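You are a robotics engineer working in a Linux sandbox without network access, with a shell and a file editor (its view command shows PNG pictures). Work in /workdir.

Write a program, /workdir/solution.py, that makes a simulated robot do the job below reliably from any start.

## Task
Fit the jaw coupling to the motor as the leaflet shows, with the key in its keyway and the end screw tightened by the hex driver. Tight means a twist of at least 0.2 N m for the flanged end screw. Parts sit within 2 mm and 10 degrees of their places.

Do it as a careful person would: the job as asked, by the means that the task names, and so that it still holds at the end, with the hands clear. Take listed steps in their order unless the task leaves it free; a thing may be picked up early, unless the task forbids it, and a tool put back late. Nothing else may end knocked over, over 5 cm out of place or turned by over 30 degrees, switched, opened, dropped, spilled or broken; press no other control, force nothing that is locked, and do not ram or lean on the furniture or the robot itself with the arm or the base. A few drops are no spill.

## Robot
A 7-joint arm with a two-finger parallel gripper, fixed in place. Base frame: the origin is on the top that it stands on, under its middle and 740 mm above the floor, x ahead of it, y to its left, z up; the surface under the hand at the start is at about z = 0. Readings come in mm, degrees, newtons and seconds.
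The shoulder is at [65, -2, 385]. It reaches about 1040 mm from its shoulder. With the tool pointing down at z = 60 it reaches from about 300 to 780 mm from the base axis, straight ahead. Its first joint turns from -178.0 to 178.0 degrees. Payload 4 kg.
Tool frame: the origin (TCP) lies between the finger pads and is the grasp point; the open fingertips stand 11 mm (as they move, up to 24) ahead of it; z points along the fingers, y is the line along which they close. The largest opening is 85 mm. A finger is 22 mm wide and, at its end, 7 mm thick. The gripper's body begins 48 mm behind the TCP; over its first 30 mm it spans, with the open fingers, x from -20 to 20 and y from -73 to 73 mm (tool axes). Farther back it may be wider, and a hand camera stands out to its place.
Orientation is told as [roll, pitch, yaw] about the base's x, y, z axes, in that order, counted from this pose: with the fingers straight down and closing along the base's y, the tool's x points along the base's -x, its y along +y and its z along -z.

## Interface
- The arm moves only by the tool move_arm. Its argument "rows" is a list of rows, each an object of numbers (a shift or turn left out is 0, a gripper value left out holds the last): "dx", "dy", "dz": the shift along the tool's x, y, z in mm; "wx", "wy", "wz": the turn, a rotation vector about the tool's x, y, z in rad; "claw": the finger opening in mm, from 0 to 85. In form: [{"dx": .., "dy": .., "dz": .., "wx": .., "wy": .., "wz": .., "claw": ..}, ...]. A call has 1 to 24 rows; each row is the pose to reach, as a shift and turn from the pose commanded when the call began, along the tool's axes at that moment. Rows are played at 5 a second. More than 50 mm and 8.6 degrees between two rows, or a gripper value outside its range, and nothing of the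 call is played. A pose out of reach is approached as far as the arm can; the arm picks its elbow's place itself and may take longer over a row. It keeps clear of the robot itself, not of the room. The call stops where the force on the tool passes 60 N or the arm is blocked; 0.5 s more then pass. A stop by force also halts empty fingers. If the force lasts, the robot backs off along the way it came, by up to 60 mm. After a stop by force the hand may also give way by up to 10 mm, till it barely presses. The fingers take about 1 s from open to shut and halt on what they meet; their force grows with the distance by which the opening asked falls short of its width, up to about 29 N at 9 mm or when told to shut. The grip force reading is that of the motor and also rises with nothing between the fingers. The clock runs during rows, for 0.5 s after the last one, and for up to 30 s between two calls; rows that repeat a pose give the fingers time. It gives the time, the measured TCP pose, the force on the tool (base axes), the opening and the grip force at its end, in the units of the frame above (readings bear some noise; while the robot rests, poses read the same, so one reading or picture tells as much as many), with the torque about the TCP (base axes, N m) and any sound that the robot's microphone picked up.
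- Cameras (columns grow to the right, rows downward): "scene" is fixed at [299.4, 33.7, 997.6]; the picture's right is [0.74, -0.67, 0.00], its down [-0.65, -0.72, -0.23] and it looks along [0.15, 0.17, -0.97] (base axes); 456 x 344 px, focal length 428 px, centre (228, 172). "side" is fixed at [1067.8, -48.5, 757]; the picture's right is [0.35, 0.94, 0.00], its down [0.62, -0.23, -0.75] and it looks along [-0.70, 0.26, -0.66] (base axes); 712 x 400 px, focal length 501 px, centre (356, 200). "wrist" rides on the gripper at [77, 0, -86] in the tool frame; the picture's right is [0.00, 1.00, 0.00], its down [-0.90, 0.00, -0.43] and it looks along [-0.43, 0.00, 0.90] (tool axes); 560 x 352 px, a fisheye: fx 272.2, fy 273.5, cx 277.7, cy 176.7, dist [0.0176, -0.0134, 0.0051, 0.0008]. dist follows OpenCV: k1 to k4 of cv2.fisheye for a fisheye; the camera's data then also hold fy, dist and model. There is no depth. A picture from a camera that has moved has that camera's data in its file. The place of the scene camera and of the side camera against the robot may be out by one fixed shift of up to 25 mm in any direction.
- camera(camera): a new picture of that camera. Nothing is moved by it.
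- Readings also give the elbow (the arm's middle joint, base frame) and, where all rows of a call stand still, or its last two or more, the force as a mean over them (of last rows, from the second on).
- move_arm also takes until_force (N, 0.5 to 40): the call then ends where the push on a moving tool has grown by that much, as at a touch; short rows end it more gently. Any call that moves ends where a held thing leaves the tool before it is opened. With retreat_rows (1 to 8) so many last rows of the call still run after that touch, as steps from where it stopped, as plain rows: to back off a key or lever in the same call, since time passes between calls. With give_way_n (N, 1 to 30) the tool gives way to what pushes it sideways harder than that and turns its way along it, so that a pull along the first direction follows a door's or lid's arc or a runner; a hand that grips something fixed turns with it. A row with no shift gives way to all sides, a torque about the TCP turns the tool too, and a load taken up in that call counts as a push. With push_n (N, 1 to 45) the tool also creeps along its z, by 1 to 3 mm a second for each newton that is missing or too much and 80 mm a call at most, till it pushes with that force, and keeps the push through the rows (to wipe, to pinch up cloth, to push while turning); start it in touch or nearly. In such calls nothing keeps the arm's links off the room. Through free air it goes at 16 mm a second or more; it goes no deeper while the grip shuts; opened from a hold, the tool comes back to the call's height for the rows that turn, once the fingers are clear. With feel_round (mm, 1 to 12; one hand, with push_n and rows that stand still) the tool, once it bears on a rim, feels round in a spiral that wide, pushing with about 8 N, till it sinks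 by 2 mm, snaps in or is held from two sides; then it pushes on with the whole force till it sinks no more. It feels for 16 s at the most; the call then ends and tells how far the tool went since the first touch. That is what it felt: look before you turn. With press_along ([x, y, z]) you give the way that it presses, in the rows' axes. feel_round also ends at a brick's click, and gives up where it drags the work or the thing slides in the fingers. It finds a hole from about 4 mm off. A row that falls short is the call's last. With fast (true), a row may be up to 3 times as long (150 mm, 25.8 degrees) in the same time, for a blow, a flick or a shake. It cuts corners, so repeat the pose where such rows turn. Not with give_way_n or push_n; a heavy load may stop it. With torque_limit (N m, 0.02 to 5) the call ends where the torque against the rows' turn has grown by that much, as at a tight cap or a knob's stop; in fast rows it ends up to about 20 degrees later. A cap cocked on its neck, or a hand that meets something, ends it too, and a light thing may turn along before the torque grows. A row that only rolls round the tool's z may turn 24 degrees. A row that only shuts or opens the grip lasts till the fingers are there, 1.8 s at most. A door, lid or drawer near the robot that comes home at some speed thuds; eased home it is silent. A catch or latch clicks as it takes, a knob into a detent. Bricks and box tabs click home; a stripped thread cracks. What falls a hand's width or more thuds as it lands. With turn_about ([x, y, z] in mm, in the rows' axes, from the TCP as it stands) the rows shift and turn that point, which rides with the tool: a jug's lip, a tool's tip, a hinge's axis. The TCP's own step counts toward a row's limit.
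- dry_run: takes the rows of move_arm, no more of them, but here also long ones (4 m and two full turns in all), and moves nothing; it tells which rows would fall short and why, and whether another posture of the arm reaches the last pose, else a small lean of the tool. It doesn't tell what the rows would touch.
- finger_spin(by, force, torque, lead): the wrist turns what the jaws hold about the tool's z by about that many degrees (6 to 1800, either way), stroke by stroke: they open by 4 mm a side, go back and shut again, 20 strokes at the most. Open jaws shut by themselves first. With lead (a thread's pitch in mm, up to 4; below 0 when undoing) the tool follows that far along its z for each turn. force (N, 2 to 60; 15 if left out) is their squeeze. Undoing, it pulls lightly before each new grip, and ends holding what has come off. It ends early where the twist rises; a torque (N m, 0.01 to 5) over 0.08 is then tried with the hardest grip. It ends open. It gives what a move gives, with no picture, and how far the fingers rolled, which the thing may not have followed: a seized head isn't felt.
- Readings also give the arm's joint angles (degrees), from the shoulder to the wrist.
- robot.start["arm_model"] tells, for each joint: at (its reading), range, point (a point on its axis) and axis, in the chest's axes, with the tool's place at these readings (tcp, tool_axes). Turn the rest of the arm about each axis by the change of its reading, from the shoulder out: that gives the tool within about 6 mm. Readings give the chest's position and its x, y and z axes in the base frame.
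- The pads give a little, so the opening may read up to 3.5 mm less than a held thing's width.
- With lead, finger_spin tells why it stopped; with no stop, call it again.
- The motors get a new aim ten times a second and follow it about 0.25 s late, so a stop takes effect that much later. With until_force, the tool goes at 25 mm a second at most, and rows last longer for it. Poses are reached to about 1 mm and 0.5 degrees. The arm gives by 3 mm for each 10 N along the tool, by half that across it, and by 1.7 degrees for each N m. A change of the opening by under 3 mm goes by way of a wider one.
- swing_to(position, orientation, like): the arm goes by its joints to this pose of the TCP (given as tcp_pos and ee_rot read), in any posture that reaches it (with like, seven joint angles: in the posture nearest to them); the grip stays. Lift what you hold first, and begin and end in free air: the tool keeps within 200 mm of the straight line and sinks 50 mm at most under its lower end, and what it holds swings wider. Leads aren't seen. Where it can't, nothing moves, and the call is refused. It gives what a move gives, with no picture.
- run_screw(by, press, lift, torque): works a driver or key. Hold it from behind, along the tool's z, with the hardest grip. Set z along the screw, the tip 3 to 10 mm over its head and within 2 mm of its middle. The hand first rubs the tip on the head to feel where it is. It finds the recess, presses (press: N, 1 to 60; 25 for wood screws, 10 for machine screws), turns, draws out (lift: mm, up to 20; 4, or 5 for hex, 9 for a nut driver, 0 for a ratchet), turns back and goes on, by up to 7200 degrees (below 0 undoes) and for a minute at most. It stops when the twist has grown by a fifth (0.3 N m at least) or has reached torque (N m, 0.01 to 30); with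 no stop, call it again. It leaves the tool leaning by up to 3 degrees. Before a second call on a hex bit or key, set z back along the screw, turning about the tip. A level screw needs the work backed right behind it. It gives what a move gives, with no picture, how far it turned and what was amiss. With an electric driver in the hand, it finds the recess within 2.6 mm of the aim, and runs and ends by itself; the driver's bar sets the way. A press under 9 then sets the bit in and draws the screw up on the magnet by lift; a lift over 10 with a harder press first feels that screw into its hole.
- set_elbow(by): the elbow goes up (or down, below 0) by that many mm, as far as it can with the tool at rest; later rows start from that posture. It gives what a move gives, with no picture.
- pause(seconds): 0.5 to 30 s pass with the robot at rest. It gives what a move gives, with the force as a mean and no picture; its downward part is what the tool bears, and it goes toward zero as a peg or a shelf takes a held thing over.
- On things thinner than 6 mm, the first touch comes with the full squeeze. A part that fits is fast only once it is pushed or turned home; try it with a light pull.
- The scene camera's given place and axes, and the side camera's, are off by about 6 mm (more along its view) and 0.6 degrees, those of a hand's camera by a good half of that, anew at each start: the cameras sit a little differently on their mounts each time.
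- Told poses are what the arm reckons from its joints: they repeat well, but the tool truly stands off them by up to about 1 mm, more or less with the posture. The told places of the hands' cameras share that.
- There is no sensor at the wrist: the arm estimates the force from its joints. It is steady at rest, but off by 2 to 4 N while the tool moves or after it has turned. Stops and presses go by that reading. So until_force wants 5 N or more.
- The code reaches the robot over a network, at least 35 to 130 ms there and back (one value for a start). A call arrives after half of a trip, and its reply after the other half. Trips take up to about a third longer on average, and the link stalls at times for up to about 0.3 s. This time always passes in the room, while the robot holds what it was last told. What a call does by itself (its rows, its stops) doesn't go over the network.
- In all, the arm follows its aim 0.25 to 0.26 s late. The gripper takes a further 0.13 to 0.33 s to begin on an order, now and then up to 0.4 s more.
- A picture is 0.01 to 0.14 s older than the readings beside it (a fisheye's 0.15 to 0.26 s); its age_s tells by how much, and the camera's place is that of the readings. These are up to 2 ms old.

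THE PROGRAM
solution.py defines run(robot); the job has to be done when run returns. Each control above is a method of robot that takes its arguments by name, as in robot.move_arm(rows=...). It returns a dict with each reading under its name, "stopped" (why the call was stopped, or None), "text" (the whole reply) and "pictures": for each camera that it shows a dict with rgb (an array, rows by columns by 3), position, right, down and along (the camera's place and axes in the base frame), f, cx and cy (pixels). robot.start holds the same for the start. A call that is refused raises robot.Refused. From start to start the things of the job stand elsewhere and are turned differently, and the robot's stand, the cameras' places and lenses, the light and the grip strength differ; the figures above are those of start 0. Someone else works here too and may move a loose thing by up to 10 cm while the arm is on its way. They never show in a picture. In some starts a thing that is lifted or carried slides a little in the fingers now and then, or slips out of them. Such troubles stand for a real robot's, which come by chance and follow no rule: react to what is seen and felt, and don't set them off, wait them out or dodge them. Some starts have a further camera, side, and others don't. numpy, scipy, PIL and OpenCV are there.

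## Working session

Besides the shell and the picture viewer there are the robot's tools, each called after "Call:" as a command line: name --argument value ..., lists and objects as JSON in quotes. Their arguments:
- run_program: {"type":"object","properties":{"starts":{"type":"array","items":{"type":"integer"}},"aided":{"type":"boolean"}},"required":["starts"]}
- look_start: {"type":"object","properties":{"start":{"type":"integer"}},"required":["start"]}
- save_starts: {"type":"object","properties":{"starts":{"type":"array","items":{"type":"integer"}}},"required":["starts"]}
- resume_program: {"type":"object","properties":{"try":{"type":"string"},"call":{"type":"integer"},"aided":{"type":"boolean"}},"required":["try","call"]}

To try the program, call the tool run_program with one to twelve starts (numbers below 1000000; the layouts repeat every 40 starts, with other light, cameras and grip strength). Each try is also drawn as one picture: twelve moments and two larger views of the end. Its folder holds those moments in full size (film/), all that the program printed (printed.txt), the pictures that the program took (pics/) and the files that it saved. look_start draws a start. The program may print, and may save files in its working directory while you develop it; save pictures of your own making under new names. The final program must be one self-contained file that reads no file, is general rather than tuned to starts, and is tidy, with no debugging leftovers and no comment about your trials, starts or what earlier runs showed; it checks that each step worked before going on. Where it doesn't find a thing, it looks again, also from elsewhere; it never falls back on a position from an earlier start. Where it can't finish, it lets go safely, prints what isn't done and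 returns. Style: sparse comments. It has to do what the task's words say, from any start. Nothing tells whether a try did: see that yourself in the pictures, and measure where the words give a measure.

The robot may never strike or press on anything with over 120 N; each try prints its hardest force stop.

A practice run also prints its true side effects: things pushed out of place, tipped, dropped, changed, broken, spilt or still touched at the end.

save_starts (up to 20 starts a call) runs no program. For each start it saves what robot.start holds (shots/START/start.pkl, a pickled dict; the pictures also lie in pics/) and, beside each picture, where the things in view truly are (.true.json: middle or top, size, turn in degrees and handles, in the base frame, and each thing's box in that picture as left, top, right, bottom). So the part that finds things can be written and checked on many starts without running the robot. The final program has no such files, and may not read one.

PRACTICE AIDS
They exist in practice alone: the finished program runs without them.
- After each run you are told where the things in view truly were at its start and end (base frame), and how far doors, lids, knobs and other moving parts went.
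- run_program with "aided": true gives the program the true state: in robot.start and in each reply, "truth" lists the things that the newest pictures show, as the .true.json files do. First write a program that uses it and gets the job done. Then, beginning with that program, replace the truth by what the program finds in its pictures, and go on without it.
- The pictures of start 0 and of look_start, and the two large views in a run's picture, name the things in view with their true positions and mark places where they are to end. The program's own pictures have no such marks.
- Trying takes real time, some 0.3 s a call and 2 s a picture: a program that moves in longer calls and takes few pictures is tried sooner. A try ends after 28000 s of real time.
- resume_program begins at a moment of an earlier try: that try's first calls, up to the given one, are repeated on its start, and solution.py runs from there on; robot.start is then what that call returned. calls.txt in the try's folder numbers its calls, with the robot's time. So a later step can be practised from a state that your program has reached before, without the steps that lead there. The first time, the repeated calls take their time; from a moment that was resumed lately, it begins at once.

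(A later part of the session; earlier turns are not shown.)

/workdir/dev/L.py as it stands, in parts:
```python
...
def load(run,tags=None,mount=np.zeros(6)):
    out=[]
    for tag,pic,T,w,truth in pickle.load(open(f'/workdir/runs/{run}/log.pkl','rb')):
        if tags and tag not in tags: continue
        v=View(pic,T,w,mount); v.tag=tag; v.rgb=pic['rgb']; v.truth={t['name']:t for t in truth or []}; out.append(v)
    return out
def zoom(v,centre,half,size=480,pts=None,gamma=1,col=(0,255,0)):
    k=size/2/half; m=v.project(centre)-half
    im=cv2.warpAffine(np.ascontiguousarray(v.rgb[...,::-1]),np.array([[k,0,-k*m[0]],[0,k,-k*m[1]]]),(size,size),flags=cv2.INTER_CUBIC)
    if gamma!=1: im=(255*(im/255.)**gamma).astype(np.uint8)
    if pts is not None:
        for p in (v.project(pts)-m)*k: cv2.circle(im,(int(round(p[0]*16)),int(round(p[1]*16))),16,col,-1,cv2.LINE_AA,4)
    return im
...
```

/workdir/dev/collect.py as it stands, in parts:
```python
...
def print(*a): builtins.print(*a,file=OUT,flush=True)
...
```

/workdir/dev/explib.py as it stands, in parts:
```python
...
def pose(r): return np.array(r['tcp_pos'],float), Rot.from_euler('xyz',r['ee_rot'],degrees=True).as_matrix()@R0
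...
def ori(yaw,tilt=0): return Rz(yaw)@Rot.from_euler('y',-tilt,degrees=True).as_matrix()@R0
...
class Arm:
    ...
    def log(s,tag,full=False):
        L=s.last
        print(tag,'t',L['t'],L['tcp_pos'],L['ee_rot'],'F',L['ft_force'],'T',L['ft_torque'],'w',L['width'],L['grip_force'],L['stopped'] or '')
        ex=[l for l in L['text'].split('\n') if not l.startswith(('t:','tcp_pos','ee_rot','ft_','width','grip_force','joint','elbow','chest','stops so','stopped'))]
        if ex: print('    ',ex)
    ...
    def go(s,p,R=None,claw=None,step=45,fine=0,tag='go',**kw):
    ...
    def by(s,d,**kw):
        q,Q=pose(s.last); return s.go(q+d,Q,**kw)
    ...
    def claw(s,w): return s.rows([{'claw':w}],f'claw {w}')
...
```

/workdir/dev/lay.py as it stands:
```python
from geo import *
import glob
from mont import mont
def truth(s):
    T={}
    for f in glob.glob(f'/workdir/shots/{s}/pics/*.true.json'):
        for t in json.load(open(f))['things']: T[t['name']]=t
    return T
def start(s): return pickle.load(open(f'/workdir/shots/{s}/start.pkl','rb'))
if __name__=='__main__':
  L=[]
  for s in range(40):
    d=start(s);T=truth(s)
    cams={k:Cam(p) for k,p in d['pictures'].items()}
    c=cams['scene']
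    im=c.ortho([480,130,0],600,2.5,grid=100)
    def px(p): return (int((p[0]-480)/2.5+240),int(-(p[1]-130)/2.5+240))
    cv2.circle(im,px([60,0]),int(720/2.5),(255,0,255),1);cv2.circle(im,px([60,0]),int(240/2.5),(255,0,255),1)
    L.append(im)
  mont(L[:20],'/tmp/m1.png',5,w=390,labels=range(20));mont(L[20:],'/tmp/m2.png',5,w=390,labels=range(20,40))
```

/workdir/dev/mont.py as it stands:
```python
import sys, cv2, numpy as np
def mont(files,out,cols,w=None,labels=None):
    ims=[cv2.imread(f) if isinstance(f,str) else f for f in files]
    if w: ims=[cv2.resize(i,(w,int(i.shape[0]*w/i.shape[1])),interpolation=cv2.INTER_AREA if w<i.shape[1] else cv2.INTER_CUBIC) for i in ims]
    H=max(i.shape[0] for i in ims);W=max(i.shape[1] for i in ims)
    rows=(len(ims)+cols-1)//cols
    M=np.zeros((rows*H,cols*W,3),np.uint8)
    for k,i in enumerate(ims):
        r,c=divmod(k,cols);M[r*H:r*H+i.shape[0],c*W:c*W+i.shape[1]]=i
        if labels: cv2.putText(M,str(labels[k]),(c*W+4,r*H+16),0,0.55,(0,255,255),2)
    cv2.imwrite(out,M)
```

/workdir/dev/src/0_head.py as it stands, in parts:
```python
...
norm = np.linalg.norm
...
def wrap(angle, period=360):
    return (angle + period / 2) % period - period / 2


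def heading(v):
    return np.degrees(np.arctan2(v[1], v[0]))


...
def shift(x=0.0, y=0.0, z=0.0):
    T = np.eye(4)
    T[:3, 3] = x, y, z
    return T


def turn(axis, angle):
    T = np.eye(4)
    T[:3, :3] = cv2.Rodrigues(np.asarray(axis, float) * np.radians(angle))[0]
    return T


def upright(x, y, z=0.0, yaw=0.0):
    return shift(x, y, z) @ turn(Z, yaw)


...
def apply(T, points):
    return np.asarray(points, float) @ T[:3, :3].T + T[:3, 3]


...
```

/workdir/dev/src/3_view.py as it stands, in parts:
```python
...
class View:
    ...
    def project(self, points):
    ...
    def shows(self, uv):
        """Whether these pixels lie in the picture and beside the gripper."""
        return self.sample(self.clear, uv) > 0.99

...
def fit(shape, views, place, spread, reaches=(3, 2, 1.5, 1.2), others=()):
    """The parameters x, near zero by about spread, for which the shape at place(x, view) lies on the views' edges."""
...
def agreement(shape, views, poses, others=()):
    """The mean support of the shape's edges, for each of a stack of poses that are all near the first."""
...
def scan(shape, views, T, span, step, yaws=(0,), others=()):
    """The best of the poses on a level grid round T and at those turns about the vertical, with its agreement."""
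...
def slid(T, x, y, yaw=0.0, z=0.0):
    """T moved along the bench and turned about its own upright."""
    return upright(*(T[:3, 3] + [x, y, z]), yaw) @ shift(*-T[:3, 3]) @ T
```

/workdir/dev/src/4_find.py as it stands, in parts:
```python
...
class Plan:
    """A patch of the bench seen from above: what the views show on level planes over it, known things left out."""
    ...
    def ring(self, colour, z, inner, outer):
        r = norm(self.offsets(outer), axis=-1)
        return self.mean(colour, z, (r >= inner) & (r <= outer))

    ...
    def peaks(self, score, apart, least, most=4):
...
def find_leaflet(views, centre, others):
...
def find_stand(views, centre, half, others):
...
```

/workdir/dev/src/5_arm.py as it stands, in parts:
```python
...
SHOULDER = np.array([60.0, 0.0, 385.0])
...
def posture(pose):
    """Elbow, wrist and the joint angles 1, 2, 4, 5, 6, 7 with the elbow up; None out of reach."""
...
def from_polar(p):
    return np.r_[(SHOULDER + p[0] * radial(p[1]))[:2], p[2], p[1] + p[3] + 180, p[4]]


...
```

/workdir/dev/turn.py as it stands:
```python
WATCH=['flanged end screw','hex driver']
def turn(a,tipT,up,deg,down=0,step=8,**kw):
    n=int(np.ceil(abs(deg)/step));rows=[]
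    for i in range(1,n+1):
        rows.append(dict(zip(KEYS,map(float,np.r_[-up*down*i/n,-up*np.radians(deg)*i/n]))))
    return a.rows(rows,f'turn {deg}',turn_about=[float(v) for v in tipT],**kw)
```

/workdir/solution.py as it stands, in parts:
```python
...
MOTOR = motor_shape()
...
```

```bash
cd /workdir/dev; cat > t7.py <<'E'
from L import *
CAL=pickle.load(open('cal.pkl','rb'))
import lay
S={'motor hub':lambda p:p.ring('grey',25,12,25)*(1-p.ring('dark',25,12,25))*p.ring('wood',20,38,48),
'pump hub':lambda p:p.ring('dark',39,10,25)*p.ring('wood',30,40,50),
'coupling spider':lambda p:p.ring('red',15,12,24)*(1-p.ring('red',15,0,9))*p.ring('wood',10,32,42),
'flanged end screw':lambda p:p.ring('grey',17,0,10)*p.ring('wood',14,17,25)**2,
'shaft key':lambda p:(np.maximum(sum(p.ring('speck',z,0,2.6) for z in(6,14,22))/3,p.ring('speck',6,0,2.6))-p.ring('speck',10,14,19))*p.ring('wood',10,14,19)}
SH={'motor hub':(HUB,360),'pump hub':(PUMP,120),'coupling spider':(SPIDER,60),'flanged end screw':(SCREW,10),'shaft key':(KEY,90)}
LY=shift(-12,0,3)@turn(Y,90)
W={};ims=[]
for run,(m,M) in CAL.items():
    V=load(run,mount=m); tr=dict(lay.truth(int(run.split('start')[1])))
    for v in V: tr.update(v.truth)
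    t0=time.time(); others=[(MOTOR,M),(PLINTH,np.eye(4))]
    T=find_leaflet(V,M[:3,3],others); l=tr['leaflet']; others.append((LEAFLET,T))
    S_=find_stand(V,M[:3,3],420,others); l2=tr['hex driver']; others+=[(STAND,S_),(DRIVER,S_@shift(z=4))]
    txt=run[9:]
    for n in S:
        plan=Plan(V,M[:3,3],420,2.5,others)
        pk=plan.peaks(S[n](plan),25,0.02,3 if 'key' in n else 1); sh,per=SH[n]
        for s,xy in pk:
            near=sorted(V,key=lambda v:norm(v.eye[:2]-xy)+1e3*(not v.shows(v.project([[*xy,10]]))[0]))[:5]
            res=[]
            for rest,pp in [(np.eye(4),per)]+[(LY,180)]*('key' in n):
                a,T=scan(sh,near,upright(*xy)@rest,4.5,1.5,np.arange(0,pp,10),others)
                x=fit(sh,near,lambda x,v:slid(T,*x),[2,2,10,2],others=others); T=slid(T,*x)
                res.append((agreement(sh,near,T[None],others)[0],T,x[3]))
            a,T,dz=max(res,key=lambda r:r[0])
            c=apply(T,[0,0,12]) 
            txt+=' |%s %.2f %.2f d%.1f z%.1f y%.0f'%(n.split()[-1][:1],s,a,norm(c[:2]-tr[n]['centre'][:2]),dz,wrap(heading(T[:3,0])-tr[n]['yaw'],per) if per>10 else 0)
            if 'key' in n and norm(c[:2]-tr[n]['centre'][:2])>9 and s>0.6: ims.append(zoom(near[0],c,40,160,c[None]))
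        if 'key' not in n: others.append((sh,T))
    print(txt,'%.0fs'%(time.time()-t0))
mont(ims,'/tmp/m1.png',8)
E
python3 t7.py
```

```text
23 |h 0.92 0.69 d0.4 z0.1 y0 |h 0.96 0.91 d0.5 z0.5 y-0 |s 0.67 0.91 d1.3 z0.8 y-0 |s 0.89 0.74 d0.8 z-0.4 y0 |k 0.84 0.67 d1.0 z0.8 y0 |k 0.83 0.44 d166.7 z-0.2 y-18 |k 0.48 0.45 d278.5 z-0.9 y-8 9s
33 |h 0.96 0.70 d0.3 z0.2 y-0 |h 0.87 0.91 d0.8 z-0.2 y1 |s 0.66 0.87 d0.5 z0.7 y-0 |s 0.97 0.76 d1.0 z-1.1 y0 |k 0.84 0.56 d0.4 z1.2 y2 |k 0.58 0.44 d156.8 z-0.5 y-38 |k 0.49 0.36 d334.3 z-0.8 y-13 8s
8 |h 0.90 0.74 d0.7 z0.1 y-1 |h 0.86 0.92 d0.6 z-0.3 y-0 |s 0.65 0.92 d0.6 z0.3 y-1 |s 0.93 0.77 d0.5 z-1.6 y0 |k 0.67 0.80 d0.3 z1.3 y-1 |k 0.53 0.51 d325.9 z1.7 y27 |k 0.49 0.38 d120.0 z-0.6 y25 8s
0 |h 0.98 0.74 d0.8 z0.4 y-2 |h 0.97 0.93 d1.1 z0.6 y1 |s 0.64 0.90 d0.7 z1.0 y-1 |s 0.93 0.78 d0.9 z-0.5 y0 |k 0.86 0.60 d0.8 z0.7 y11 |k 0.70 0.40 d277.5 z-0.2 y-6 |k 0.56 0.68 d306.8 z0.4 y32 8s
10 |h 0.96 0.70 d1.6 z0.4 y-1 |h 0.87 0.92 d0.4 z-0.3 y0 |s 0.49 0.88 d0.8 z-0.1 y-0 |s 0.95 0.70 d0.3 z-0.9 y0 |k 0.83 0.56 d1.0 z1.2 y4 |k 0.62 0.29 d149.8 z-0.7 y-19 |k 0.56 0.40 d383.2 z-0.6 y-18 8s
13 |h 0.97 0.70 d0.2 z1.0 y2 |h 0.97 0.89 d0.8 z-0.6 y-0 |s 0.55 0.87 d0.4 z0.8 y-0 |s 0.96 0.64 d1.2 z-1.3 y0 |k 0.82 0.57 d0.5 z-1.0 y12 |k 0.70 0.41 d137.2 z-0.6 y-20 |k 0.69 0.46 d156.6 z1.2 y-21 8s
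17 |h 0.97 0.71 d0.7 z0.7 y-1 |h 0.89 0.88 d0.4 z-0.8 y0 |s 0.68 0.90 d0.6 z0.2 y-0 |s 0.91 0.72 d0.5 z-0.5 y0 |k 0.83 0.57 d0.2 z0.6 y-2 |k 0.79 0.54 d292.4 z1.5 y-34 |k 0.52 0.35 d119.0 z-0.4 y-21 9s
19 |h 0.98 0.66 d0.6 z0.9 y1 |h 0.97 0.91 d0.5 z0.2 y-1 |s 0.71 0.87 d1.0 z0.2 y0 |s 0.89 0.71 d1.0 z-0.7 y0 |k 0.85 0.50 d1.3 z-0.4 y40 |k 0.79 0.38 d129.0 z-2.0 y-13 |k 0.62 0.37 d304.5 z1.2 y-8 8s
21 |h 0.98 0.69 d1.1 z0.9 y-0 |h 0.84 0.85 d0.9 z-1.2 y32 |s 0.65 0.86 d0.7 z0.8 y0 |s 0.93 0.69 d0.4 z-1.0 y0 |k 0.83 0.51 d0.9 z0.8 y-13 |k 0.68 0.39 d70.2 z-0.8 y15 |k 0.63 0.54 d484.2 z-0.7 y16 8s
30 |h 0.98 0.64 d0.6 z0.9 y0 |h 0.96 0.90 d1.3 z-0.5 y-0 |s 0.58 0.83 d1.0 z0.5 y0 |s 0.95 0.65 d1.3 z-0.5 y0 |k 0.85 0.53 d1.1 z0.3 y16 |k 0.70 0.39 d119.2 z-1.2 y-35 |k 0.65 0.53 d555.1 z-1.3 y42 8s
39 |h 0.97 0.71 d0.4 z0.0 y2 |h 0.95 0.92 d1.6 z0.7 y0 |s 0.70 0.88 d0.1 z1.1 y0 |s 0.97 0.75 d0.8 z-1.5 y0 |k 0.75 0.49 d297.5 z-0.8 y17 |k 0.71 0.46 d0.4 z-1.0 y1 |k 0.64 0.41 d166.1 z0.1 y-44 8s
4 |h 0.97 0.72 d0.7 z1.0 y-0 |h 0.94 0.91 d0.2 z1.0 y-1 |s 0.64 0.91 d0.7 z1.0 y-0 |s 0.73 0.70 d0.4 z-1.4 y0 |k 0.82 0.45 d109.1 z1.1 y24 |k 0.80 0.63 d0.5 z0.1 y-4 |k 0.65 0.60 d446.9 z-1.0 y41 8s
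6 |h 0.98 0.71 d1.4 z0.5 y-1 |h 0.93 0.92 d0.5 z-0.4 y-0 |s 0.69 0.90 d0.8 z-0.1 y0 |s 0.99 0.69 d1.6 z-0.1 y0 |k 0.79 0.61 d1.8 z1.9 y45 |k 0.64 0.43 d297.1 z-0.3 y39 |k 0.48 0.45 d349.8 z0.2 y-28 8s
```

View /tmp/m1.png

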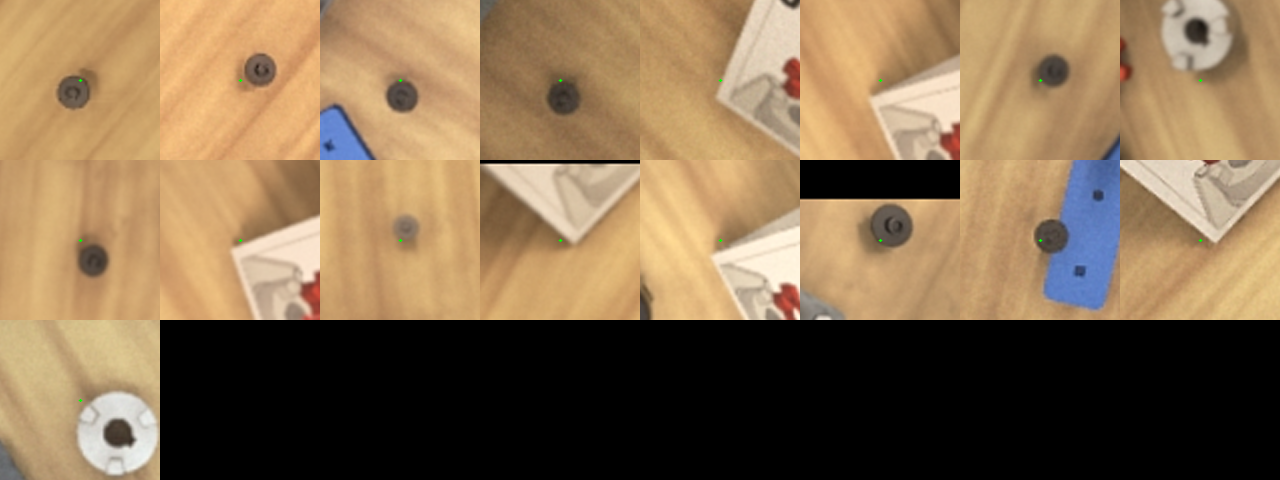

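```bash
cd /workdir; ls runs | tr '\n' ' '; for r in 011 012; do echo "== $r"; grep -v "^shot\|^ *\[" runs/${r}_start0/printed.txt | cut -c1-170 | head -40; done; cat dev/e7.py dev/e8.py
```

```text
002_start1 004_start0 005_start0 006_start0 007_start0 008_start0 009_start0 010_start0 011_start0 012_start0 013_start0 014_start0 015_start0 016_start0 017_start0 018_start17 018_start23 018_start33 018_start8 019_start0 019_start10 019_start13 019_start17 019_start19 019_start21 019_start30 019_start39 019_start4 019_start6 == 011
go [609.6  212.61 319.  ] t 211.8 [610.2, 213.0, 318.3] [-0.1, -23.9, -79.3] F [1.4, -3.4, -0.9] T [0.67, 0.32, 0.12] w 23.1 28.7 
go [548.82 212.4  282.  ] t 214.9 [548.5, 212.6, 281.8] [-0.4, -24.1, -59.4] F [3.1, -3.3, -0.8] T [0.75, 0.67, 0.09] w 23.1 28.8 
go [548.82 212.4  269.  ] t 219.0 [548.9, 212.5, 276.4] [-0.3, -24.1, -59.4] F [0.2, 0.3, 2.1] T [0.02, -0.06, -0.03] w 23.1 29.0 stopped in row 10: the force on the tool
pause t 220.1 [549.0, 212.6, 276.4] [-0.4, -24.1, -59.4] F [-0.1, 0.8, 1.9] T [-0.06, -0.09, -0.05] w 23.1 29.0 
tip [549.82 210.41 157.4 ]
turn 40 t 223.2 [550.1, 213.1, 273.9] [0.0, -24.3, -99.5] F [-1.8, 1.9, 2.7] T [-0.37, -0.45, 0.16] w 23.1 28.9 
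tip [550.   210.36 154.91] [46.8, 50.8, 30.7, 61.5, -3.1, 85.9, 57.7]
turn 40 t 226.2 [551.6, 212.4, 273.8] [0.2, -24.3, -139.7] F [-0.8, 0.9, 5.9] T [-0.24, -0.41, -0.01] w 23.1 28.8 
tip [550.   210.08 154.81] [37.7, 58.1, 33.3, 46.1, -17.1, 103.4, 26.7]
turn 40 t 229.2 [553.1, 210.8, 273.7] [0.3, -24.4, -180.0] F [-1.5, 0.6, 4.5] T [-0.41, -0.34, -0.04] w 23.1 28.3 
tip [550.18 209.88 154.71] [30.5, 58.0, 34.7, 46.9, -31.3, 105.9, -5.6]
turn 40 t 232.2 [552.8, 208.9, 273.6] [0.6, -24.3, 140.1] F [-0.6, 0.7, 7.2] T [-0.11, -0.15, -0.04] w 23.1 28.6 
tip [549.76 209.49 154.62] [29.3, 51.4, 38.4, 63.8, -43.1, 94.9, -32.4]
turn 40 t 235.2 [551.3, 208.0, 273.6] [0.4, -24.0, 99.9] F [-1.5, -0.8, 5.7] T [0.05, -0.21, -0.22] w 23.1 28.5 
tip [549.84 209.87 154.6 ] [34.6, 42.6, 44.9, 85.5, -53.5, 77.5, -56.7]
turn 40 t 238.3 [549.8, 208.2, 273.4] [0.3, -23.8, 60.2] F [-1.2, -0.1, 3.3] T [0.1, -0.09, 0.03] w 23.1 28.5 
tip [549.83 210.12 154.39] [47.8, 36.0, 53.7, 102.8, -61.7, 57.7, -85.7]
== 012
go [549.7 208.2 281.4] t 240.7 [550.4, 208.3, 281.4] [-0.1, -24.1, 60.3] F [1.8, -1.8, 0.7] T [0.1, 0.12, 0.01] w 23.1 28.6 
turn -120 t 244.3 [552.4, 211.1, 279.0] [0.2, -24.2, -179.6] F [-1.0, 1.8, 0.3] T [-0.28, -0.55, 0.04] w 23.1 28.4 
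turn -120 t 247.9 [548.3, 212.5, 279.2] [0.1, -24.0, -59.5] F [-0.2, 1.5, -1.8] T [-0.42, 0.0, -0.07] w 23.1 28.8 
go [548.32 211.38 279.4 ] t 249.7 [548.3, 212.6, 280.0] [0.0, -24.0, -59.6] F [0.8, 1.5, -1.0] T [-0.3, 0.04, -0.08] w 23.1 29.2 
go [548.32 211.38 269.4 ] t 252.6 [548.7, 210.2, 273.5] [0.3, -23.5, -59.7] F [1.9, -0.5, 0.9] T [0.01, 0.16, -0.1] w 23.1 28.5 stopped in row 11: the force on the tool c
   landed [550.03 209.75 154.48]
turn 120 t 256.4 [552.5, 209.6, 273.3] [-0.3, -24.1, -179.3] F [-4.4, -2.1, 3.5] T [-0.15, -0.64, -0.06] w 23.1 28.7 
   tip [550.19 209.8  154.3 ] [28.2, 56.6, 27.5, 47.7, -26.4, 103.7, -7.3]
turn 120 t 260.2 [550.0, 206.9, 272.9] [0.6, -24.9, 60.0] F [0.2, -3.9, 5.0] T [0.43, 0.21, 0.1] w 23.1 28.9 
   tip [550.68 211.08 153.95] [42.6, 33.2, 45.6, 103.5, -59.0, 53.3, -86.8]
go [550.  206.9 280.8] t 262.8 [549.7, 206.7, 279.1] [0.5, -24.7, 60.1] F [-0.2, -3.7, 0.0] T [0.44, -0.01, -0.02] w 23.1 29.1 
turn -120 t 266.5 [552.7, 209.1, 278.1] [-0.8, -24.2, -179.5] F [-4.1, -0.3, -0.2] T [0.04, -0.75, -0.13] w 23.1 28.6 
turn -120 t 270.1 [548.5, 210.8, 278.6] [0.3, -23.5, -59.8] F [-1.3, -0.8, 0.1] T [0.24, -0.09, 0.04] w 23.1 28.6 
go [548.32 211.38 278.86] t 271.8 [548.7, 212.4, 279.1] [0.0, -24.2, -59.8] F [-1.4, 0.6, -0.6] T [-0.04, -0.24, 0.03] w 23.1 28.8 
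go [548.32 211.38 268.86] t 274.3 [548.0, 211.2, 273.5] [0.3, -24.4, -59.9] F [3.6, -0.7, 0.1] T [-0.04, 0.27, -0.19] w 23.1 29.0 stopped in row 9: the force on the tool 
   landed [550.27 209.13 154.51]
turn 120 t 278.1 [553.1, 210.1, 272.8] [-0.2, -24.3, -179.4] F [-0.2, -1.2, 4.4] T [-0.16, -0.28, -0.04] w 23.1 28.6 
   tip [550.38 210.1  153.81] [26.0, 56.3, 21.1, 47.1, -22.0, 102.9, -9.9]
turn 120 t 281.9 [549.9, 208.1, 272.1] [0.3, -24.6, 60.5] F [-0.9, -1.9, 5.7] T [-0.06, 0.04, -0.06] w 23.1 29.1 
   tip [550.74 211.46 153.13] [39.0, 31.7, 39.2, 103.0, -55.2, 50.2, -89.5]
go [549.9 208.1 280.1] t 285.0 [548.7, 207.1, 276.5] [0.4, -24.4, 60.4] F [0.5, -2.5, 2.9] T [0.17, 0.26, 0.06] w 23.1 28.1 
turn -120 t 289.4 [551.4, 210.5, 277.9] [-0.3, -24.1, -179.7] F [-1.0, -0.3, 0.1] T [0.0, -0.34, -0.07] w 23.1 28.9 
turn -120 t 293.0 [547.5, 211.8, 276.9] [0.2, -23.8, -59.6] F [1.1, -0.1, 0.0] T [0.05, 0.21, -0.17] w 23.1 28.7 
go [548.32 211.38 278.14] t 294.7 [548.6, 211.1, 278.6] [0.2, -23.8, -59.8] F [0.9, -0.7, 0.0] T [0.09, 0.29, -0.16] w 23.1 28.7 
go [548.32 211.38 268.14] t 297.1 [549.0, 211.5, 275.8] [0.2, -23.8, -59.8] F [0.4, -2.6, -0.4] T [0.25, 0.02, 0.13] w 23.1 28.5 stopped in row 8: the force on the tool c
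   landed [550.48 210.42 156.79]
turn 120 t 301.0 [553.0, 210.2, 275.8] [-0.5, -23.9, -179.6] F [-2.8, 0.1, 6.4] T [-0.08, -0.73, 0.03] w 23.1 28.7 
   tip [551.11 210.79 156.79] [24.2, 55.3, 15.9, 47.6, -18.7, 101.8, -11.9]
turn 120 t 304.8 [550.6, 208.0, 275.5] [0.0, -24.9, 60.2] F [-0.5, -1.3, 2.9] T [0.17, -0.39, 0.09] w 23.1 29.1 
   tip [552.27 211.61 156.54] [35.8, 30.1, 34.1, 103.2, -52.4, 47.5, -91.8]
go [550.6 208.1 283.5] t 307.2 [549.1, 208.0, 280.1] [0.1, -24.5, 60.3] F [-0.1, -0.6, -2.0] T [0.13, -0.26, 0.03] w 23.1 28.6 
turn -120 t 310.8 [551.9, 210.8, 279.4] [-0.3, -24.2, -179.6] F [-2.0, -0.3, -0.6] T [0.12, -0.66, -0.01] w 23.1 28.5 
turn -120 t 314.5 [547.6, 211.2, 280.3] [0.5, -24.0, -60.0] F [0.0, 0.5, -1.3] T [-0.01, -0.09, 0.13] w 23.1 29.2 
go [548.32 211.38 281.55] t 316.2 [547.2, 211.5, 281.2] [0.5, -24.0, -59.6] F [0.6, -1.2, -2.5] T [0.06, -0.12, 0.11] w 23.1 28.7 
go [548.32 211.38 271.55] t 318.7 [548.7, 211.9, 275.8] [0.0, -23.7, -59.5] F [0.1, 0.1, 1.4] T [0.16, 0.08, -0.11] w 23.1 28.6 stopped in row 9: the force on the tool ch
   landed [549.75 210.81 156.78]
turn 120 t 322.9 [552.6, 210.8, 275.7] [-0.4, -24.1, -179.7] F [-2.2, 1.2, 4.0] T [-0.11, -0.65, 0.17] w 23.1 28.9 
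   tip [550.29 211.2  156.7 ] [22.9, 55.3, 12.2, 47.3, -16.2, 101.6, -13.5]
turn 120 t 326.7 [549.7, 207.6, 272.3] [0.5, -24.7, 59.8] F [-2.1, 0.8, 5.3] T [-0.05, 0.05, -0.06] w 23.1 28.3 
   tip [550.35 211.32 153.33] [33.2, 29.8, 30.2, 103.1, -50.5, 46.3, -93.5]

def run(robot):
    a=Arm(robot)
    M=np.array([549.8,210.3,0]); tipT=np.array([46.49,0.35,109.57]); up=np.array([-0.408,0,-0.913])
    q,Q=pose(a.last); R1=Q
    Rs=Rz(240)@Q
    for k in range(12):
        q,Q=pose(a.last); z=(q+Q@tipT)[2]
        a.by([0,0,8],step=4)
        turn(a,tipT,up,-120); turn(a,tipT,up,-120)
        a.go(M+[0,0,z+6]-Rs@tipT,Rs,fine=1)
        a.go(M+[0,0,z-4]-Rs@tipT,Rs,step=1,until_force=6)
        q,Q=pose(a.last); print('   landed',q+Q@tipT)
        for i in range(2):
            r=turn(a,tipT,up,120,push_n=6,press_along=[float(v) for v in -up],torque_limit=0.6)
            q,Q=pose(a.last); print('   tip',q+Q@tipT,a.last['joint angles'])
            if r['stopped']: break
        a.shot(f'u{k}')
        if r['stopped']: break

def run(robot):
    a=Arm(robot)
    M=np.array([549.8,210.3,0]); tipT=np.array([46.49,0.35,109.57]); up=np.array([-0.408,0,-0.913])
    def st():
        r=robot.pause(seconds=0.5); a.last=r
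        c=robot.camera(camera='wrist'); q,Q=pose(r)
        T={t['name']:t for t in c['truth']}
        print('>> yaw',r['ee_rot'][2],'tip',q+Q@tipT,'F',r['ft_force'],'T',r['ft_torque'],'w',r['width'],r['grip_force'],'screw',T['flanged end screw']['yaw'],T['flanged end screw']['centre'][2],'drv',T['hex driver']['yaw'],T['hex driver']['tilt'])
        return T
    print(st()['flanged end screw'])
    turn(a,tipT,up,80,push_n=6,press_along=[float(v) for v in -up]); st()
    for i in range(18):
        turn(a,tipT,up,6,step=3,push_n=6,press_along=[float(v) for v in -up]); st()
```

```bash
cd /workdir; grep -l run_screw dev/*.py runs/*/calls.txt; cat dev/e9.py dev/e10.py; for r in 014 015; do echo "== $r"; cat runs/${r}_start0/printed.txt | cut -c1-200 | head -32; done
```

```text
def run(robot):
    a=Arm(robot)
    M=np.array([549.8,210.3,0]); tipT=np.array([46.49,0.35,109.57]); up=np.array([-0.408,0,-0.913])
    def st():
        r=robot.pause(seconds=0.5); a.last=r
        c=robot.camera(camera='wrist'); q,Q=pose(r)
        T={t['name']:t for t in c['truth']}
        print('>> rot',r['ee_rot'],q,'F',r['ft_force'],'t7 %.2f'%(Q[:,2]@r['ft_torque']),'w',r['width'],'screw',T['flanged end screw']['yaw'],T['flanged end screw']['centre'][2],'drv',T['hex driver']['yaw'],T['hex driver']['tilt'],T['hex driver']['centre'])
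        return T
    st()
    for i in range(6):
        turn(a,tipT,up,-15,step=5,push_n=6,press_along=[float(v) for v in -up]); st()
    q,Q=pose(a.last); yaw=a.last['ee_rot'][2]
    a.claw(27)
    a.go(M+[0,0,268],ori(yaw,0),fine=1)
    a.claw(0); st()
    a.by([0,0,10]); st(); a.shot('v0')

def run(robot):
    a=Arm(robot)
    M=np.array([549.8,210.3,0])
    def st():
        r=robot.pause(seconds=0.5); a.last=r
        c=robot.camera(camera='wrist'); q,Q=pose(r)
        T={t['name']:t for t in c['truth']}
        print('>> rot',r['ee_rot'],q,'F',r['ft_force'],'t7 %.2f'%(Q[:,2]@r['ft_torque']),'w',r['width'],'screw',T['flanged end screw']['yaw'],T['flanged end screw']['centre'][2],'drv',T['hex driver']['yaw'],T['hex driver']['tilt'],T['hex driver']['centre'])
        return T
    st()
    a.go(M+[0,0,275],ori(-106,0),fine=1)
    a.go(M+[0,0,262],ori(-106,0),step=1,until_force=6); st()
    a.go(M+[0,0,275],ori(-90,0),fine=1)
    a.go(M+[0,0,262],ori(-90,0),step=1,until_force=6); st()
    for i in range(26):
        a.rows([{'wz':float(np.radians(3))},{'wz':float(np.radians(6))}],push_n=6); st()
== 014
>> rot [-0.3, -24.1, -179.4] [552.9 209.9 270.4] F [-2.2, -1.1, 5.2] t7 -0.18 w 23.1 screw -93.0 141.0 drv 166.0 1 [551.0, 210.0, 218.0]
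turn -15 t 457.4 [551.4, 210.2, 268.4] [-0.3, -23.6, -164.8] F [-2.0, -0.8, 2.6] T [0.13, -0.99, -0.04] w 23.1 28.8 
>> rot [-0.3, -23.7, -164.9] [551.5 210.3 268.4] F [-1.2, -0.7, 2.6] t7 0.13 w 23.1 screw -93.0 141.0 drv -180.0 0 [551.0, 210.0, 216.0]
turn -15 t 460.0 [551.8, 211.3, 268.5] [-0.1, -24.0, -150.3] F [-2.2, -0.9, 5.3] T [0.0, -0.58, -0.19] w 23.1 28.4 
>> rot [0.0, -24.0, -150.3] [551.8 211.3 268.5] F [-2.4, -0.7, 5.4] t7 0.28 w 23.1 screw -86.0 141.0 drv -165.0 1 [551.0, 210.0, 216.0]
turn -15 t 462.6 [551.4, 211.7, 268.6] [-0.1, -24.0, -135.1] F [-1.7, -1.5, 4.8] T [0.09, -0.59, -0.04] w 23.1 29.0 
>> rot [-0.1, -24.1, -135.1] [551.4 211.7 268.5] F [-1.8, -1.5, 4.8] t7 0.18 w 23.1 screw -69.0 141.0 drv -150.0 1 [551.0, 210.0, 216.0]
turn -15 t 465.1 [550.7, 211.8, 268.4] [-0.1, -23.9, -119.7] F [-3.6, -1.9, 7.9] T [0.12, -0.62, 0.05] w 23.1 29.6 
>> rot [-0.1, -23.9, -119.7] [550.7 211.9 268.4] F [-3.0, -1.8, 7.7] t7 0.15 w 23.1 screw -54.0 141.0 drv -135.0 1 [550.0, 210.0, 216.0]
turn -15 t 467.6 [550.0, 212.4, 268.5] [0.1, -24.0, -104.9] F [-1.4, -2.0, 5.5] T [0.12, -0.31, -0.13] w 23.1 28.6 
>> rot [0.1, -24.0, -104.9] [550.  212.4 268.5] F [-1.2, -2.1, 5.6] t7 0.24 w 23.1 screw -39.0 141.0 drv -120.0 1 [550.0, 211.0, 216.0]
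turn -15 t 470.2 [549.7, 212.0, 268.6] [-0.1, -23.8, -89.8] F [-1.3, -1.8, 6.2] T [0.34, -0.32, -0.08] w 23.1 28.2 
>> rot [-0.1, -23.9, -89.8] [549.7 212.1 268.6] F [-1.3, -1.8, 6.1] t7 0.19 w 23.1 screw -24.0 141.0 drv -105.0 1 [550.0, 210.0, 216.0]
claw 27 t 473.1 [549.6, 212.0, 268.5] [-0.1, -23.8, -89.9] F [-0.8, -2.6, 2.4] T [0.46, -0.36, -0.04] w 27.2 0.3 
     ['mean force: [-0.82, -2.55, 2.55]']
go [549.8 210.3 268. ] t 475.4 [550.4, 209.9, 268.1] [-0.3, 0.0, -90.0] F [-0.6, -0.3, 1.9] T [0.04, -0.21, -0.09] w 27.2 0.1 
claw 0 t 476.8 [550.3, 209.8, 268.0] [-0.3, 0.0, -90.0] F [-0.8, -1.0, 2.0] T [0.13, -0.21, -0.06] w 23.1 28.6 
     ['mean force: [-1.07, -1.06, 2.46]']
>> rot [-0.3, 0.0, -90.0] [550.3 209.8 268. ] F [-0.9, -1.0, 2.1] t7 0.06 w 23.1 screw -24.0 141.0 drv -106.0 0 [550.0, 210.0, 216.0]
go [550.3 209.8 278. ] t 479.0 [549.4, 209.0, 277.8] [-0.3, 0.0, -90.0] F [-0.3, 0.0, 0.4] T [-0.04, -0.15, -0.09] w 23.1 28.8 
>> rot [-0.3, 0.0, -90.0] [549.6 209.5 277.6] F [-0.2, -0.4, 1.8] t7 0.05 w 23.1 screw -24.0 141.0 drv -106.0 0 [549.0, 210.0, 226.0]
shot v0 [549.6, 209.5, 277.7] [-0.3, 0.0, -90.0] [('flanged end screw', [550.0, 210.0, 141.0], -24.0, 0), ('hex driver', [549.0, 210.0, 226.0], -106.0, 0)]
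== 015
>> rot [-0.3, 0.0, -90.0] [549.5 209.5 277.7] F [-0.5, -0.6, 2.1] t7 0.04 w 23.1 screw -24.0 141.0 drv -106.0 0 [549.0, 210.0, 226.0]
go [549.8 210.3 275. ] t 485.2 [549.6, 209.5, 274.9] [-0.1, 0.3, -105.8] F [-0.6, -1.2, 1.0] T [0.26, -0.29, 0.0] w 23.1 29.0 
go [549.8 210.3 262. ] t 488.1 [549.9, 210.2, 267.9] [0.0, -0.1, -106.4] F [-0.6, 0.1, 0.9] T [-0.17, -0.11, 0.11] w 23.1 28.8 stopped in row 11: the force on the tool changed by as much as was asked;
>> rot [-0.1, -0.1, -106.4] [550.  210.2 267.9] F [-0.9, 0.0, 0.2] t7 -0.10 w 23.1 screw -24.0 141.0 drv -123.0 0 [550.0, 210.0, 216.0]
go [549.8 210.3 275. ] t 491.5 [549.8, 210.0, 274.7] [-0.1, 0.0, -89.8] F [-1.2, 0.0, -0.7] T [-0.2, -0.1, -0.16] w 23.1 28.6 
go [549.8 210.3 262. ] t 494.3 [549.9, 209.8, 268.0] [-0.1, 0.0, -90.3] F [0.7, -0.2, 1.4] T [-0.08, 0.09, 0.22] w 23.1 29.2 stopped in row 11: the force on the tool changed by as much as was asked; t
>> rot [-0.1, 0.0, -90.3] [550.  209.8 268. ] F [1.1, -0.3, 1.4] t7 -0.20 w 23.1 screw -24.0 141.0 drv -106.0 0 [550.0, 210.0, 216.0]
rows t 496.6 [549.5, 209.9, 267.9] [0.1, 0.1, -96.3] F [0.0, -1.7, 5.6] T [-0.16, 0.32, 0.22] w 23.1 28.8 
>> rot [0.1, 0.1, -96.3] [549.5 209.9 267.9] F [0.0, -1.4, 5.1] t7 -0.22 w 23.1 screw -24.0 141.0 drv -112.0 0 [550.0, 210.0, 216.0]
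rows t 498.9 [549.8, 210.0, 267.9] [0.0, 0.0, -102.3] F [-0.3, -0.9, 5.8] T [-0.06, 0.12, 0.35] w 23.1 29.0 
>> rot [0.0, 0.0, -102.3] [549.8 210.  267.9] F [-0.6, -0.7, 5.6] t7 -0.34 w 23.1 screw -25.0 141.0 drv -118.0 0 [550.0, 210.0, 216.0]
rows t 501.4 [549.8, 210.3, 267.8] [0.2, -0.1, -108.3] F [0.0, 0.1, 5.0] T [-0.11, 0.13, 0.18] w 23.1 28.4 
>> rot [0.0, -0.1, -108.3] [550.2 210.1 267.8] F [-2.0, -0.7, 6.2] t7 -0.20 w 23.1 screw -28.0 141.0 drv -124.0 0 [550.0, 210.0, 216.0]
rows t 503.7 [550.6, 210.1, 267.7] [-0.1, 0.0, -114.1] F [-1.3, -1.7, 5.0] T [-0.01, -0.13, 0.29] w 23.1 28.3 
>> rot [-0.1, 0.0, -114.1] [550.6 210.1 267.7] F [-0.6, -2.5, 5.0] t7 -0.28 w 23.1 screw -32.0 141.0 drv -130.0 0 [550.0, 210.0, 216.0]
rows t 506.1 [550.4, 210.5, 267.7] [0.1, 0.0, -119.9] F [-0.1, -0.7, 4.4] T [-0.23, -0.02, 0.25] w 23.1 28.6 
>> rot [0.1, 0.0, -119.9] [550.4 210.5 267.7] F [0.2, -0.6, 4.5] t7 -0.26 w 23.1 screw -37.0 141.0 drv -136.0 1 [550.0, 210.0, 216.0]
rows t 508.4 [550.8, 210.6, 267.7] [0.0, 0.0, -126.1] F [-1.1, -1.1, 5.3] T [-0.01, -0.11, 0.09] w 23.1 28.8 
>> rot [0.0, 0.1, -126.1] [550.8 210.6 267.7] F [-1.6, -1.1, 5.7] t7 -0.05 w 23.1 screw -43.0 141.0 drv -142.0 1 [551.0, 210.0, 216.0]
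rows t 510.7 [550.1, 211.0, 267.7] [0.3, 0.1, -132.2] F [-2.6, 0.8, 3.6] T [-0.08, -0.31, 0.19] w 23.1 29.1 
>> rot [0.2, 0.1, -132.2] [550.2 210.9 267.7] F [-2.4, 0.6, 3.9] t7 -0.18 w 23.1 screw -49.0 141.0 drv -148.0 1 [550.0, 211.0, 216.0]
rows t 513.0 [550.5, 210.6, 267.7] [0.1, 0.1, -138.2] F [-2.5, -0.8, 4.8] T [-0.1, -0.36, 0.21] w 23.1 28.5 
>> rot [0.1, 0.1, -138.3] [550.6 210.7 267.7] F [-2.7, -1.0, 4.3] t7 -0.20 w 23.1 screw -55.0 141.0 drv -154.0 1 [551.0, 210.0, 216.0]
rows t 515.3 [550.7, 210.1, 267.6] [-0.1, 0.2, -144.1] F [-1.7, -0.5, 5.7] T [-0.22, -0.09, 0.07] w 23.1 28.2 
>> rot [-0.1, 0.2, -144.1] [550.7 210.2 267.6] F [-1.7, -0.1, 6.3] t7 -0.06 w 23.1 screw -61.0 141.0 drv -160.0 1 [551.0, 210.0, 216.0]
rows t 517.7 [550.7, 209.9, 267.6] [-0.1, 0.3, -150.0] F [-1.0, -0.3, 3.9] T [-0.19, 0.02, 0.12] w 23.1 28.6 
>> rot [-0.1, 0.3, -150.0] [550.7 209.9 267.6] F [-0.9, -0.1, 3.6] t7 -0.13 w 23.1 screw -67.0 141.0 drv -166.0 1 [551.0, 210.0, 216.0]
rows t 520.0 [550.7, 210.2, 267.6] [0.0, 0.3, -156.3] F [-2.6, -0.5, 7.1] T [-0.22, -0.21, 0.12] w 23.1 29.1 
>> rot [0.0, 0.4, -156.3] [550.5 210.  267.6] F [-2.2, 0.4, 6.7] t7 -0.12 w 23.1 screw -73.0 141.0 drv -172.0 1 [551.0, 210.0, 216.0]
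rows t 522.4 [550.7, 209.9, 267.6] [0.0, 0.4, -162.3] F [-2.2, -1.3, 5.6] T [-0.18, -0.16, 0.03] w 23.1 28.7 
>> rot [0.0, 0.4, -162.3] [550.7 210.  267.6] F [-2.5, -0.9, 5.8] t7 -0.00 w 23.1 screw -79.0 141.0 drv -178.0 1 [551.0, 210.0, 216.0]
rows t 524.7 [550.4, 210.3, 267.5] [0.2, 0.5, -168.0] F [-0.7, -0.8, 4.8] T [-0.42, -0.15, 0.24] w 23.1 28.6 
```

```bash
cd /workdir; tail -12 runs/011_start0/calls.txt | cut -c1-150; cat > dev/e13.py <<'E'

def run(robot):
    a=Arm(robot)
    M=np.array([549.8,210.3,0])
    def st():
        r=robot.pause(seconds=0.5); a.last=r
        c=robot.camera(camera='wrist'); q,Q=pose(r)
        T={t['name']:t for t in c['truth']}
        print('>> rot',r['ee_rot'],q,'F',r['ft_force'],'t7 %.2f'%(Q[:,2]@r['ft_torque']),'w',r['width'],'screw',T['flanged end screw']['yaw'],T['flanged end screw']['centre'][2],'drv',T['hex driver']['yaw'],T['hex driver']['tilt'],T['hex driver']['centre'],r['joint angles'])
        return T
    st()
    yaw=a.last['ee_rot'][2]
    a.claw(27); st()
    a.go(M+[0,0,270],ori(yaw,0),fine=1); st()
    a.claw(0); st()
    a.by([0,0,8]); st()
    a.go(M+[0,0,278],ori(yaw+120,0),fine=1); st()
    for k in range(5):
        a.last=robot.run_screw(by=3000,press=10,lift=5,torque=0.4); a.log('run_screw'); print([k for k in a.last]); stopped=a.last['stopped']; st()
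        if stopped: break
        q,Q=pose(a.last); a.go(M+[0,0,q[2]+8],ori(a.last['ee_rot'][2],0),fine=1)
E
cat dev/explib.py dev/turn.py dev/e13.py > solution.py
```

```text
187 229.2 s move_arm
188 230.4 s pause
189 230.5 s camera
190 232.2 s move_arm
191 233.4 s pause
192 233.5 s camera
193 235.2 s move_arm
194 236.4 s pause
195 236.6 s camera
196 238.3 s move_arm
197 239.4 s pause
198 239.6 s camera
```

Call:
resume_program --try "011_start0" --call 197 --aided true

```text
start 0: the program ran to its end; ended at 415 s after 32 calls; force stops 0; side effects: wc driver is still touched; picture: runs/020_start0/film.png
truly, at the start (base frame, mm): motor hub middle [679.0, 181.0, 20.0], turned -7.0 degrees; shaft key middle [606.0, 124.0, 12.0], turned -127.0 degrees; coupling spider middle [467.0, 309.0, 8.0], turned -19.0 degrees; pump hub middle [265.0, 246.0, 20.0], turned -143.0 degrees; flanged end screw middle [749.0, 365.0, 11.0], turned -80.0 degrees; leaflet middle [440.0, 540.0, 133.0], turned -5.0 degrees
truly, at the end (base frame, mm): motor hub middle [550.0, 210.0, 139.0], turned -1.0 degrees; coupling spider middle [467.0, 309.0, 8.0], turned -19.0 degrees; pump hub middle [265.0, 246.0, 20.0], turned -143.0 degrees; flanged end screw middle [550.0, 210.0, 143.0], turned 94.0 degrees; hex driver middle [554.0, 202.0, 215.0], turned 153.0 degrees; parts block middle [811.0, 231.0, 17.0], turned -15.0 degrees; leaflet middle [440.0, 540.0, 133.0], turned -5.0 degrees
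269.5] F [1.9, -0.1, 0.3] t7 0.13 w 23.1 screw 84.0 147.0 drv 47.0 0 [550.0, 210.0, 221.0] [54.4, 47.3, 60.3, 81.7, -41.4, 74.7, -111.4]
go [549.2 210.  277.5] t 250.9 [549.1, 210.1, 277.6] [-0.1, 0.0, 60.1] F [1.4, 0.4, 0.8] T [-0.02, 0.08, -0.22] w 23.1 28.9 
>> rot [-0.1, 0.0, 60.1] [549.1 210.2 277.4] F [1.5, 0.6, -0.4] t7 0.21 w 23.1 screw 84.0 147.0 drv 47.0 0 [550.0, 210.0, 229.0] [54.5, 46.8, 60.5, 81.0, -40.9, 75.6, -111.9]
go [549.8 210.3 278. ] t 256.9 [549.9, 210.3, 278.2] [0.1, -0.1, -179.7] F [-2.1, 1.2, 0.0] T [-0.32, -0.59, 0.01] w 23.1 29.2 
>> rot [0.1, -0.1, -179.7] [549.9 210.4 278.3] F [-2.3, 1.1, 0.2] t7 0.00 w 23.1 screw 84.0 147.0 drv 168.0 0 [550.0, 210.0, 230.0] [40.8, 38.5, 31.2, 79.9, -20.4, 67.3, -6.9]
run_screw t 322.1 [548.5, 209.9, 274.2] [0.0, 0.7, 18.9] F [2.2, -0.2, -0.4] T [0.11, 0.2, -0.17] w 23.1 28.9 
     ['turned: 461.0']
['stopped', 'text', 't', 'tcp_pos', 'ee_rot', 'ft_force', 'ft_torque', 'width', 'grip_force', 'joint angles', 'elbow', 'chest position', 'chest axes', 'turned', 'truth', 'pictures']
>> rot [0.0, 0.7, 18.9] [548.5 209.8 273.8] F [1.7, -0.1, -0.5] t7 0.12 w 23.1 screw -153.0 145.0 drv 6.0 1 [549.0, 210.0, 226.0] [34.4, 37.6, 19.7, 79.6, -13.0, 65.8, -174.1]
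go [549.8 210.3 281.8] t 325.1 [549.3, 210.9, 281.4] [-0.2, 0.1, 18.9] F [1.9, -0.4, -0.9] T [0.06, 0.14, -0.07] w 23.1 29.0 
run_screw t 388.8 [546.6, 210.3, 272.3] [-0.2, 2.4, 21.8] F [2.3, 0.4, -0.7] T [-0.14, 0.34, -0.35] w 23.1 28.9 
     ['turned: 754.0']
['stopped', 'text', 't', 'tcp_pos', 'ee_rot', 'ft_force', 'ft_torque', 'width', 'grip_force', 'joint angles', 'elbow', 'chest position', 'chest axes', 'turned', 'truth', 'pictures']
>> rot [-0.2, 2.4, 21.8] [546.5 210.4 272.1] F [2.5, 0.6, -0.3] t7 0.38 w 23.1 screw -147.0 143.0 drv 8.0 2 [547.0, 210.0, 224.0] [31.3, 38.2, 14.3, 77.8, -9.2, 67.5, -174.3]
go [549.8 210.3 280.1] t 391.9 [549.6, 210.5, 279.7] [-0.1, -0.1, 21.9] F [1.3, -1.4, -1.6] T [0.19, 0.2, -0.18] w 23.1 28.7 
run_screw t 413.4 [555.8, 201.5, 262.2] [0.3, 3.2, 167.0] F [-3.0, 2.6, -0.3] T [-0.49, -0.56, -0.03] w 23.1 28.9 the bit has left its recess
     ['turned: 112.0']
['stopped', 'text', 't', 'tcp_pos', 'ee_rot', 'ft_force', 'ft_torque', 'width', 'grip_force', 'joint angles', 'elbow', 'chest position', 'chest axes', 'turned', 'truth', 'pictures']
>> rot [0.4, 3.2, 167.0] [555.9 201.8 262.2] F [-1.6, 2.6, -1.8] t7 0.02 w 23.1 screw 94.0 143.0 drv 153.0 6 [554.0, 202.0, 215.0] [6.7, 39.6, -28.9, 82.3, 23.4, 61.6, -53.7]
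```

```bash
cd /workdir; grep "^>>" runs/015_start0/printed.txt | tail -15 | sed 's/.*rot \[[^]]*, \([-0-9.]*\)\]/\1/' | cut -c1-140; cd dev; cat > t9.py <<'E'
from L import *
for r in (150,180,220,260,720,760,800,830,860):
    ok=[]
    for tilt in range(-12,58,4):
        for rel in range(-175,176,5):
            p=from_polar([r,20,118,rel,tilt]); q=posture(p)
            if q is None: continue
            w=norm(q[1]-SHOULDER); j=q[2]
            if 270<w<705 and abs(j[5])<160 and abs(j[4])<112: ok.append((tilt,rel,j.round()))
    ok.sort(key=lambda o:abs(o[0])); t=ok[0][0] if ok else None
    print(r,t,[o[1] for o in ok if o[0]==t],ok[0][2] if ok else '')
E
python3 t9.py
```

```text
-162.3 [550.7 210.  267.6] F [-2.5, -0.9, 5.8] t7 -0.00 w 23.1 screw -79.0 141.0 drv -178.0 1 [551.0, 210.0, 216.0]
-168.1 [550.4 210.2 267.5] F [-1.0, -0.5, 5.1] t7 -0.23 w 23.1 screw -84.0 141.0 drv 176.0 1 [551.0, 210.0, 216.0]
-173.8 [550.4 210.  267.5] F [-1.8, -1.6, 5.0] t7 -0.34 w 23.1 screw -89.0 141.0 drv 170.0 1 [551.0, 210.0, 216.0]
-179.9 [550.2 210.1 267.5] F [-1.3, -1.2, 5.0] t7 -0.50 w 23.1 screw -94.0 141.0 drv 166.0 0 [550.0, 210.0, 216.0]
174.4 [550.4 209.8 267.5] F [-1.8, -1.1, 6.4] t7 -0.65 w 23.1 screw -97.0 141.0 drv 162.0 0 [550.0, 210.0, 216.0]
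168.5 [550.3 209.8 267.4] F [-1.2, -1.9, 5.2] t7 -0.55 w 23.7 screw -101.0 141.0 drv 158.0 0 [550.0, 210.0, 216.0]
162.2 [550.6 209.6 267.2] F [-0.7, -1.0, 3.8] t7 -0.47 w 24.1 screw -102.0 141.0 drv 157.0 0 [550.0, 210.0, 216.0]
156.2 [550.5 210.2 267.1] F [-1.6, -0.3, 4.5] t7 -0.38 w 24.1 screw -102.0 141.0 drv 158.0 0 [550.0, 210.0, 216.0]
150.4 [550.8 210.1 266.9] F [-1.6, -0.7, 5.0] t7 -0.28 w 23.7 screw -102.0 141.0 drv 158.0 0 [551.0, 210.0, 216.0]
144.1 [550.8 210.  266.7] F [-3.1, -0.4, 7.3] t7 -0.26 w 23.1 screw -102.0 141.0 drv 158.0 0 [550.0, 210.0, 216.0]
138.5 [550.7 209.5 266.5] F [-0.9, -1.6, 7.1] t7 -0.42 w 23.7 screw -102.0 141.0 drv 157.0 0 [550.0, 210.0, 216.0]
132.2 [549.9 209.8 266.5] F [-0.9, -1.4, 3.9] t7 -0.49 w 24.1 screw -102.0 141.0 drv 157.0 0 [550.0, 210.0, 216.0]
126.3 [549.7 210.2 266.4] F [-1.5, -1.2, 6.8] t7 -0.41 w 24.1 screw -102.0 141.0 drv 157.0 0 [550.0, 210.0, 216.0]
120.0 [549.5 210.9 266.1] F [-1.7, -0.8, 4.4] t7 -0.33 w 23.7 screw -102.0 141.0 drv 157.0 0 [550.0, 210.0, 216.0]
114.0 [549.5 210.4 265.9] F [-0.5, -1.4, 5.6] t7 -0.41 w 23.1 screw -102.0 141.0 drv 157.0 0 [550.0, 210.0, 216.0]
150 24 [-20, -15, -10, -5, 0, 5, 10, 15, 20] [ 11.  38. 140.  10.  26.  -1.]
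180 20 [-40, -35, -30, -25, -20, -15, -10, -5, 0, 5, 10, 15, 20, 25, 30, 35, 40] [  5.  37. 140.  22.  23.  -4.]
220 12 [-45, -40, -35, -30, -25, -20, -15, -10, -5, 0, 5, 10, 15, 20, 25, 30, 35, 40, 45] [ 10.  34. 140.  24.  17. -12.]
260 -4 [-145, -140, -135, -130, -125, -120, -115, -110, 110, 115, 120, 125, 130, 135, 140, 145] [  23.   33.  138.  -10.   12. -157.]
720 -4 [-40, -35, -30, -25, -20, -15, -10, -5, 0, 5, 10, 15, 20, 25, 30, 35, 40] [ 21.  72.  33.  -3.  71. -42.]
760 -12 [-25, -20, -15, -10, -5, 0, 5, 10, 15, 20, 25] [ 22.  72.  34.  -6.  63. -30.]
800 20 [-165, -160, 160, 165] [  18.   72.   37.    7.   52. -159.]
830 28 [-165, -160, -155, 155, 160, 165] [  17.   72.   40.   13.   41. -154.]
860 32 [-165, 165] [  17.   76.   34.   15.   40. -153.]
```

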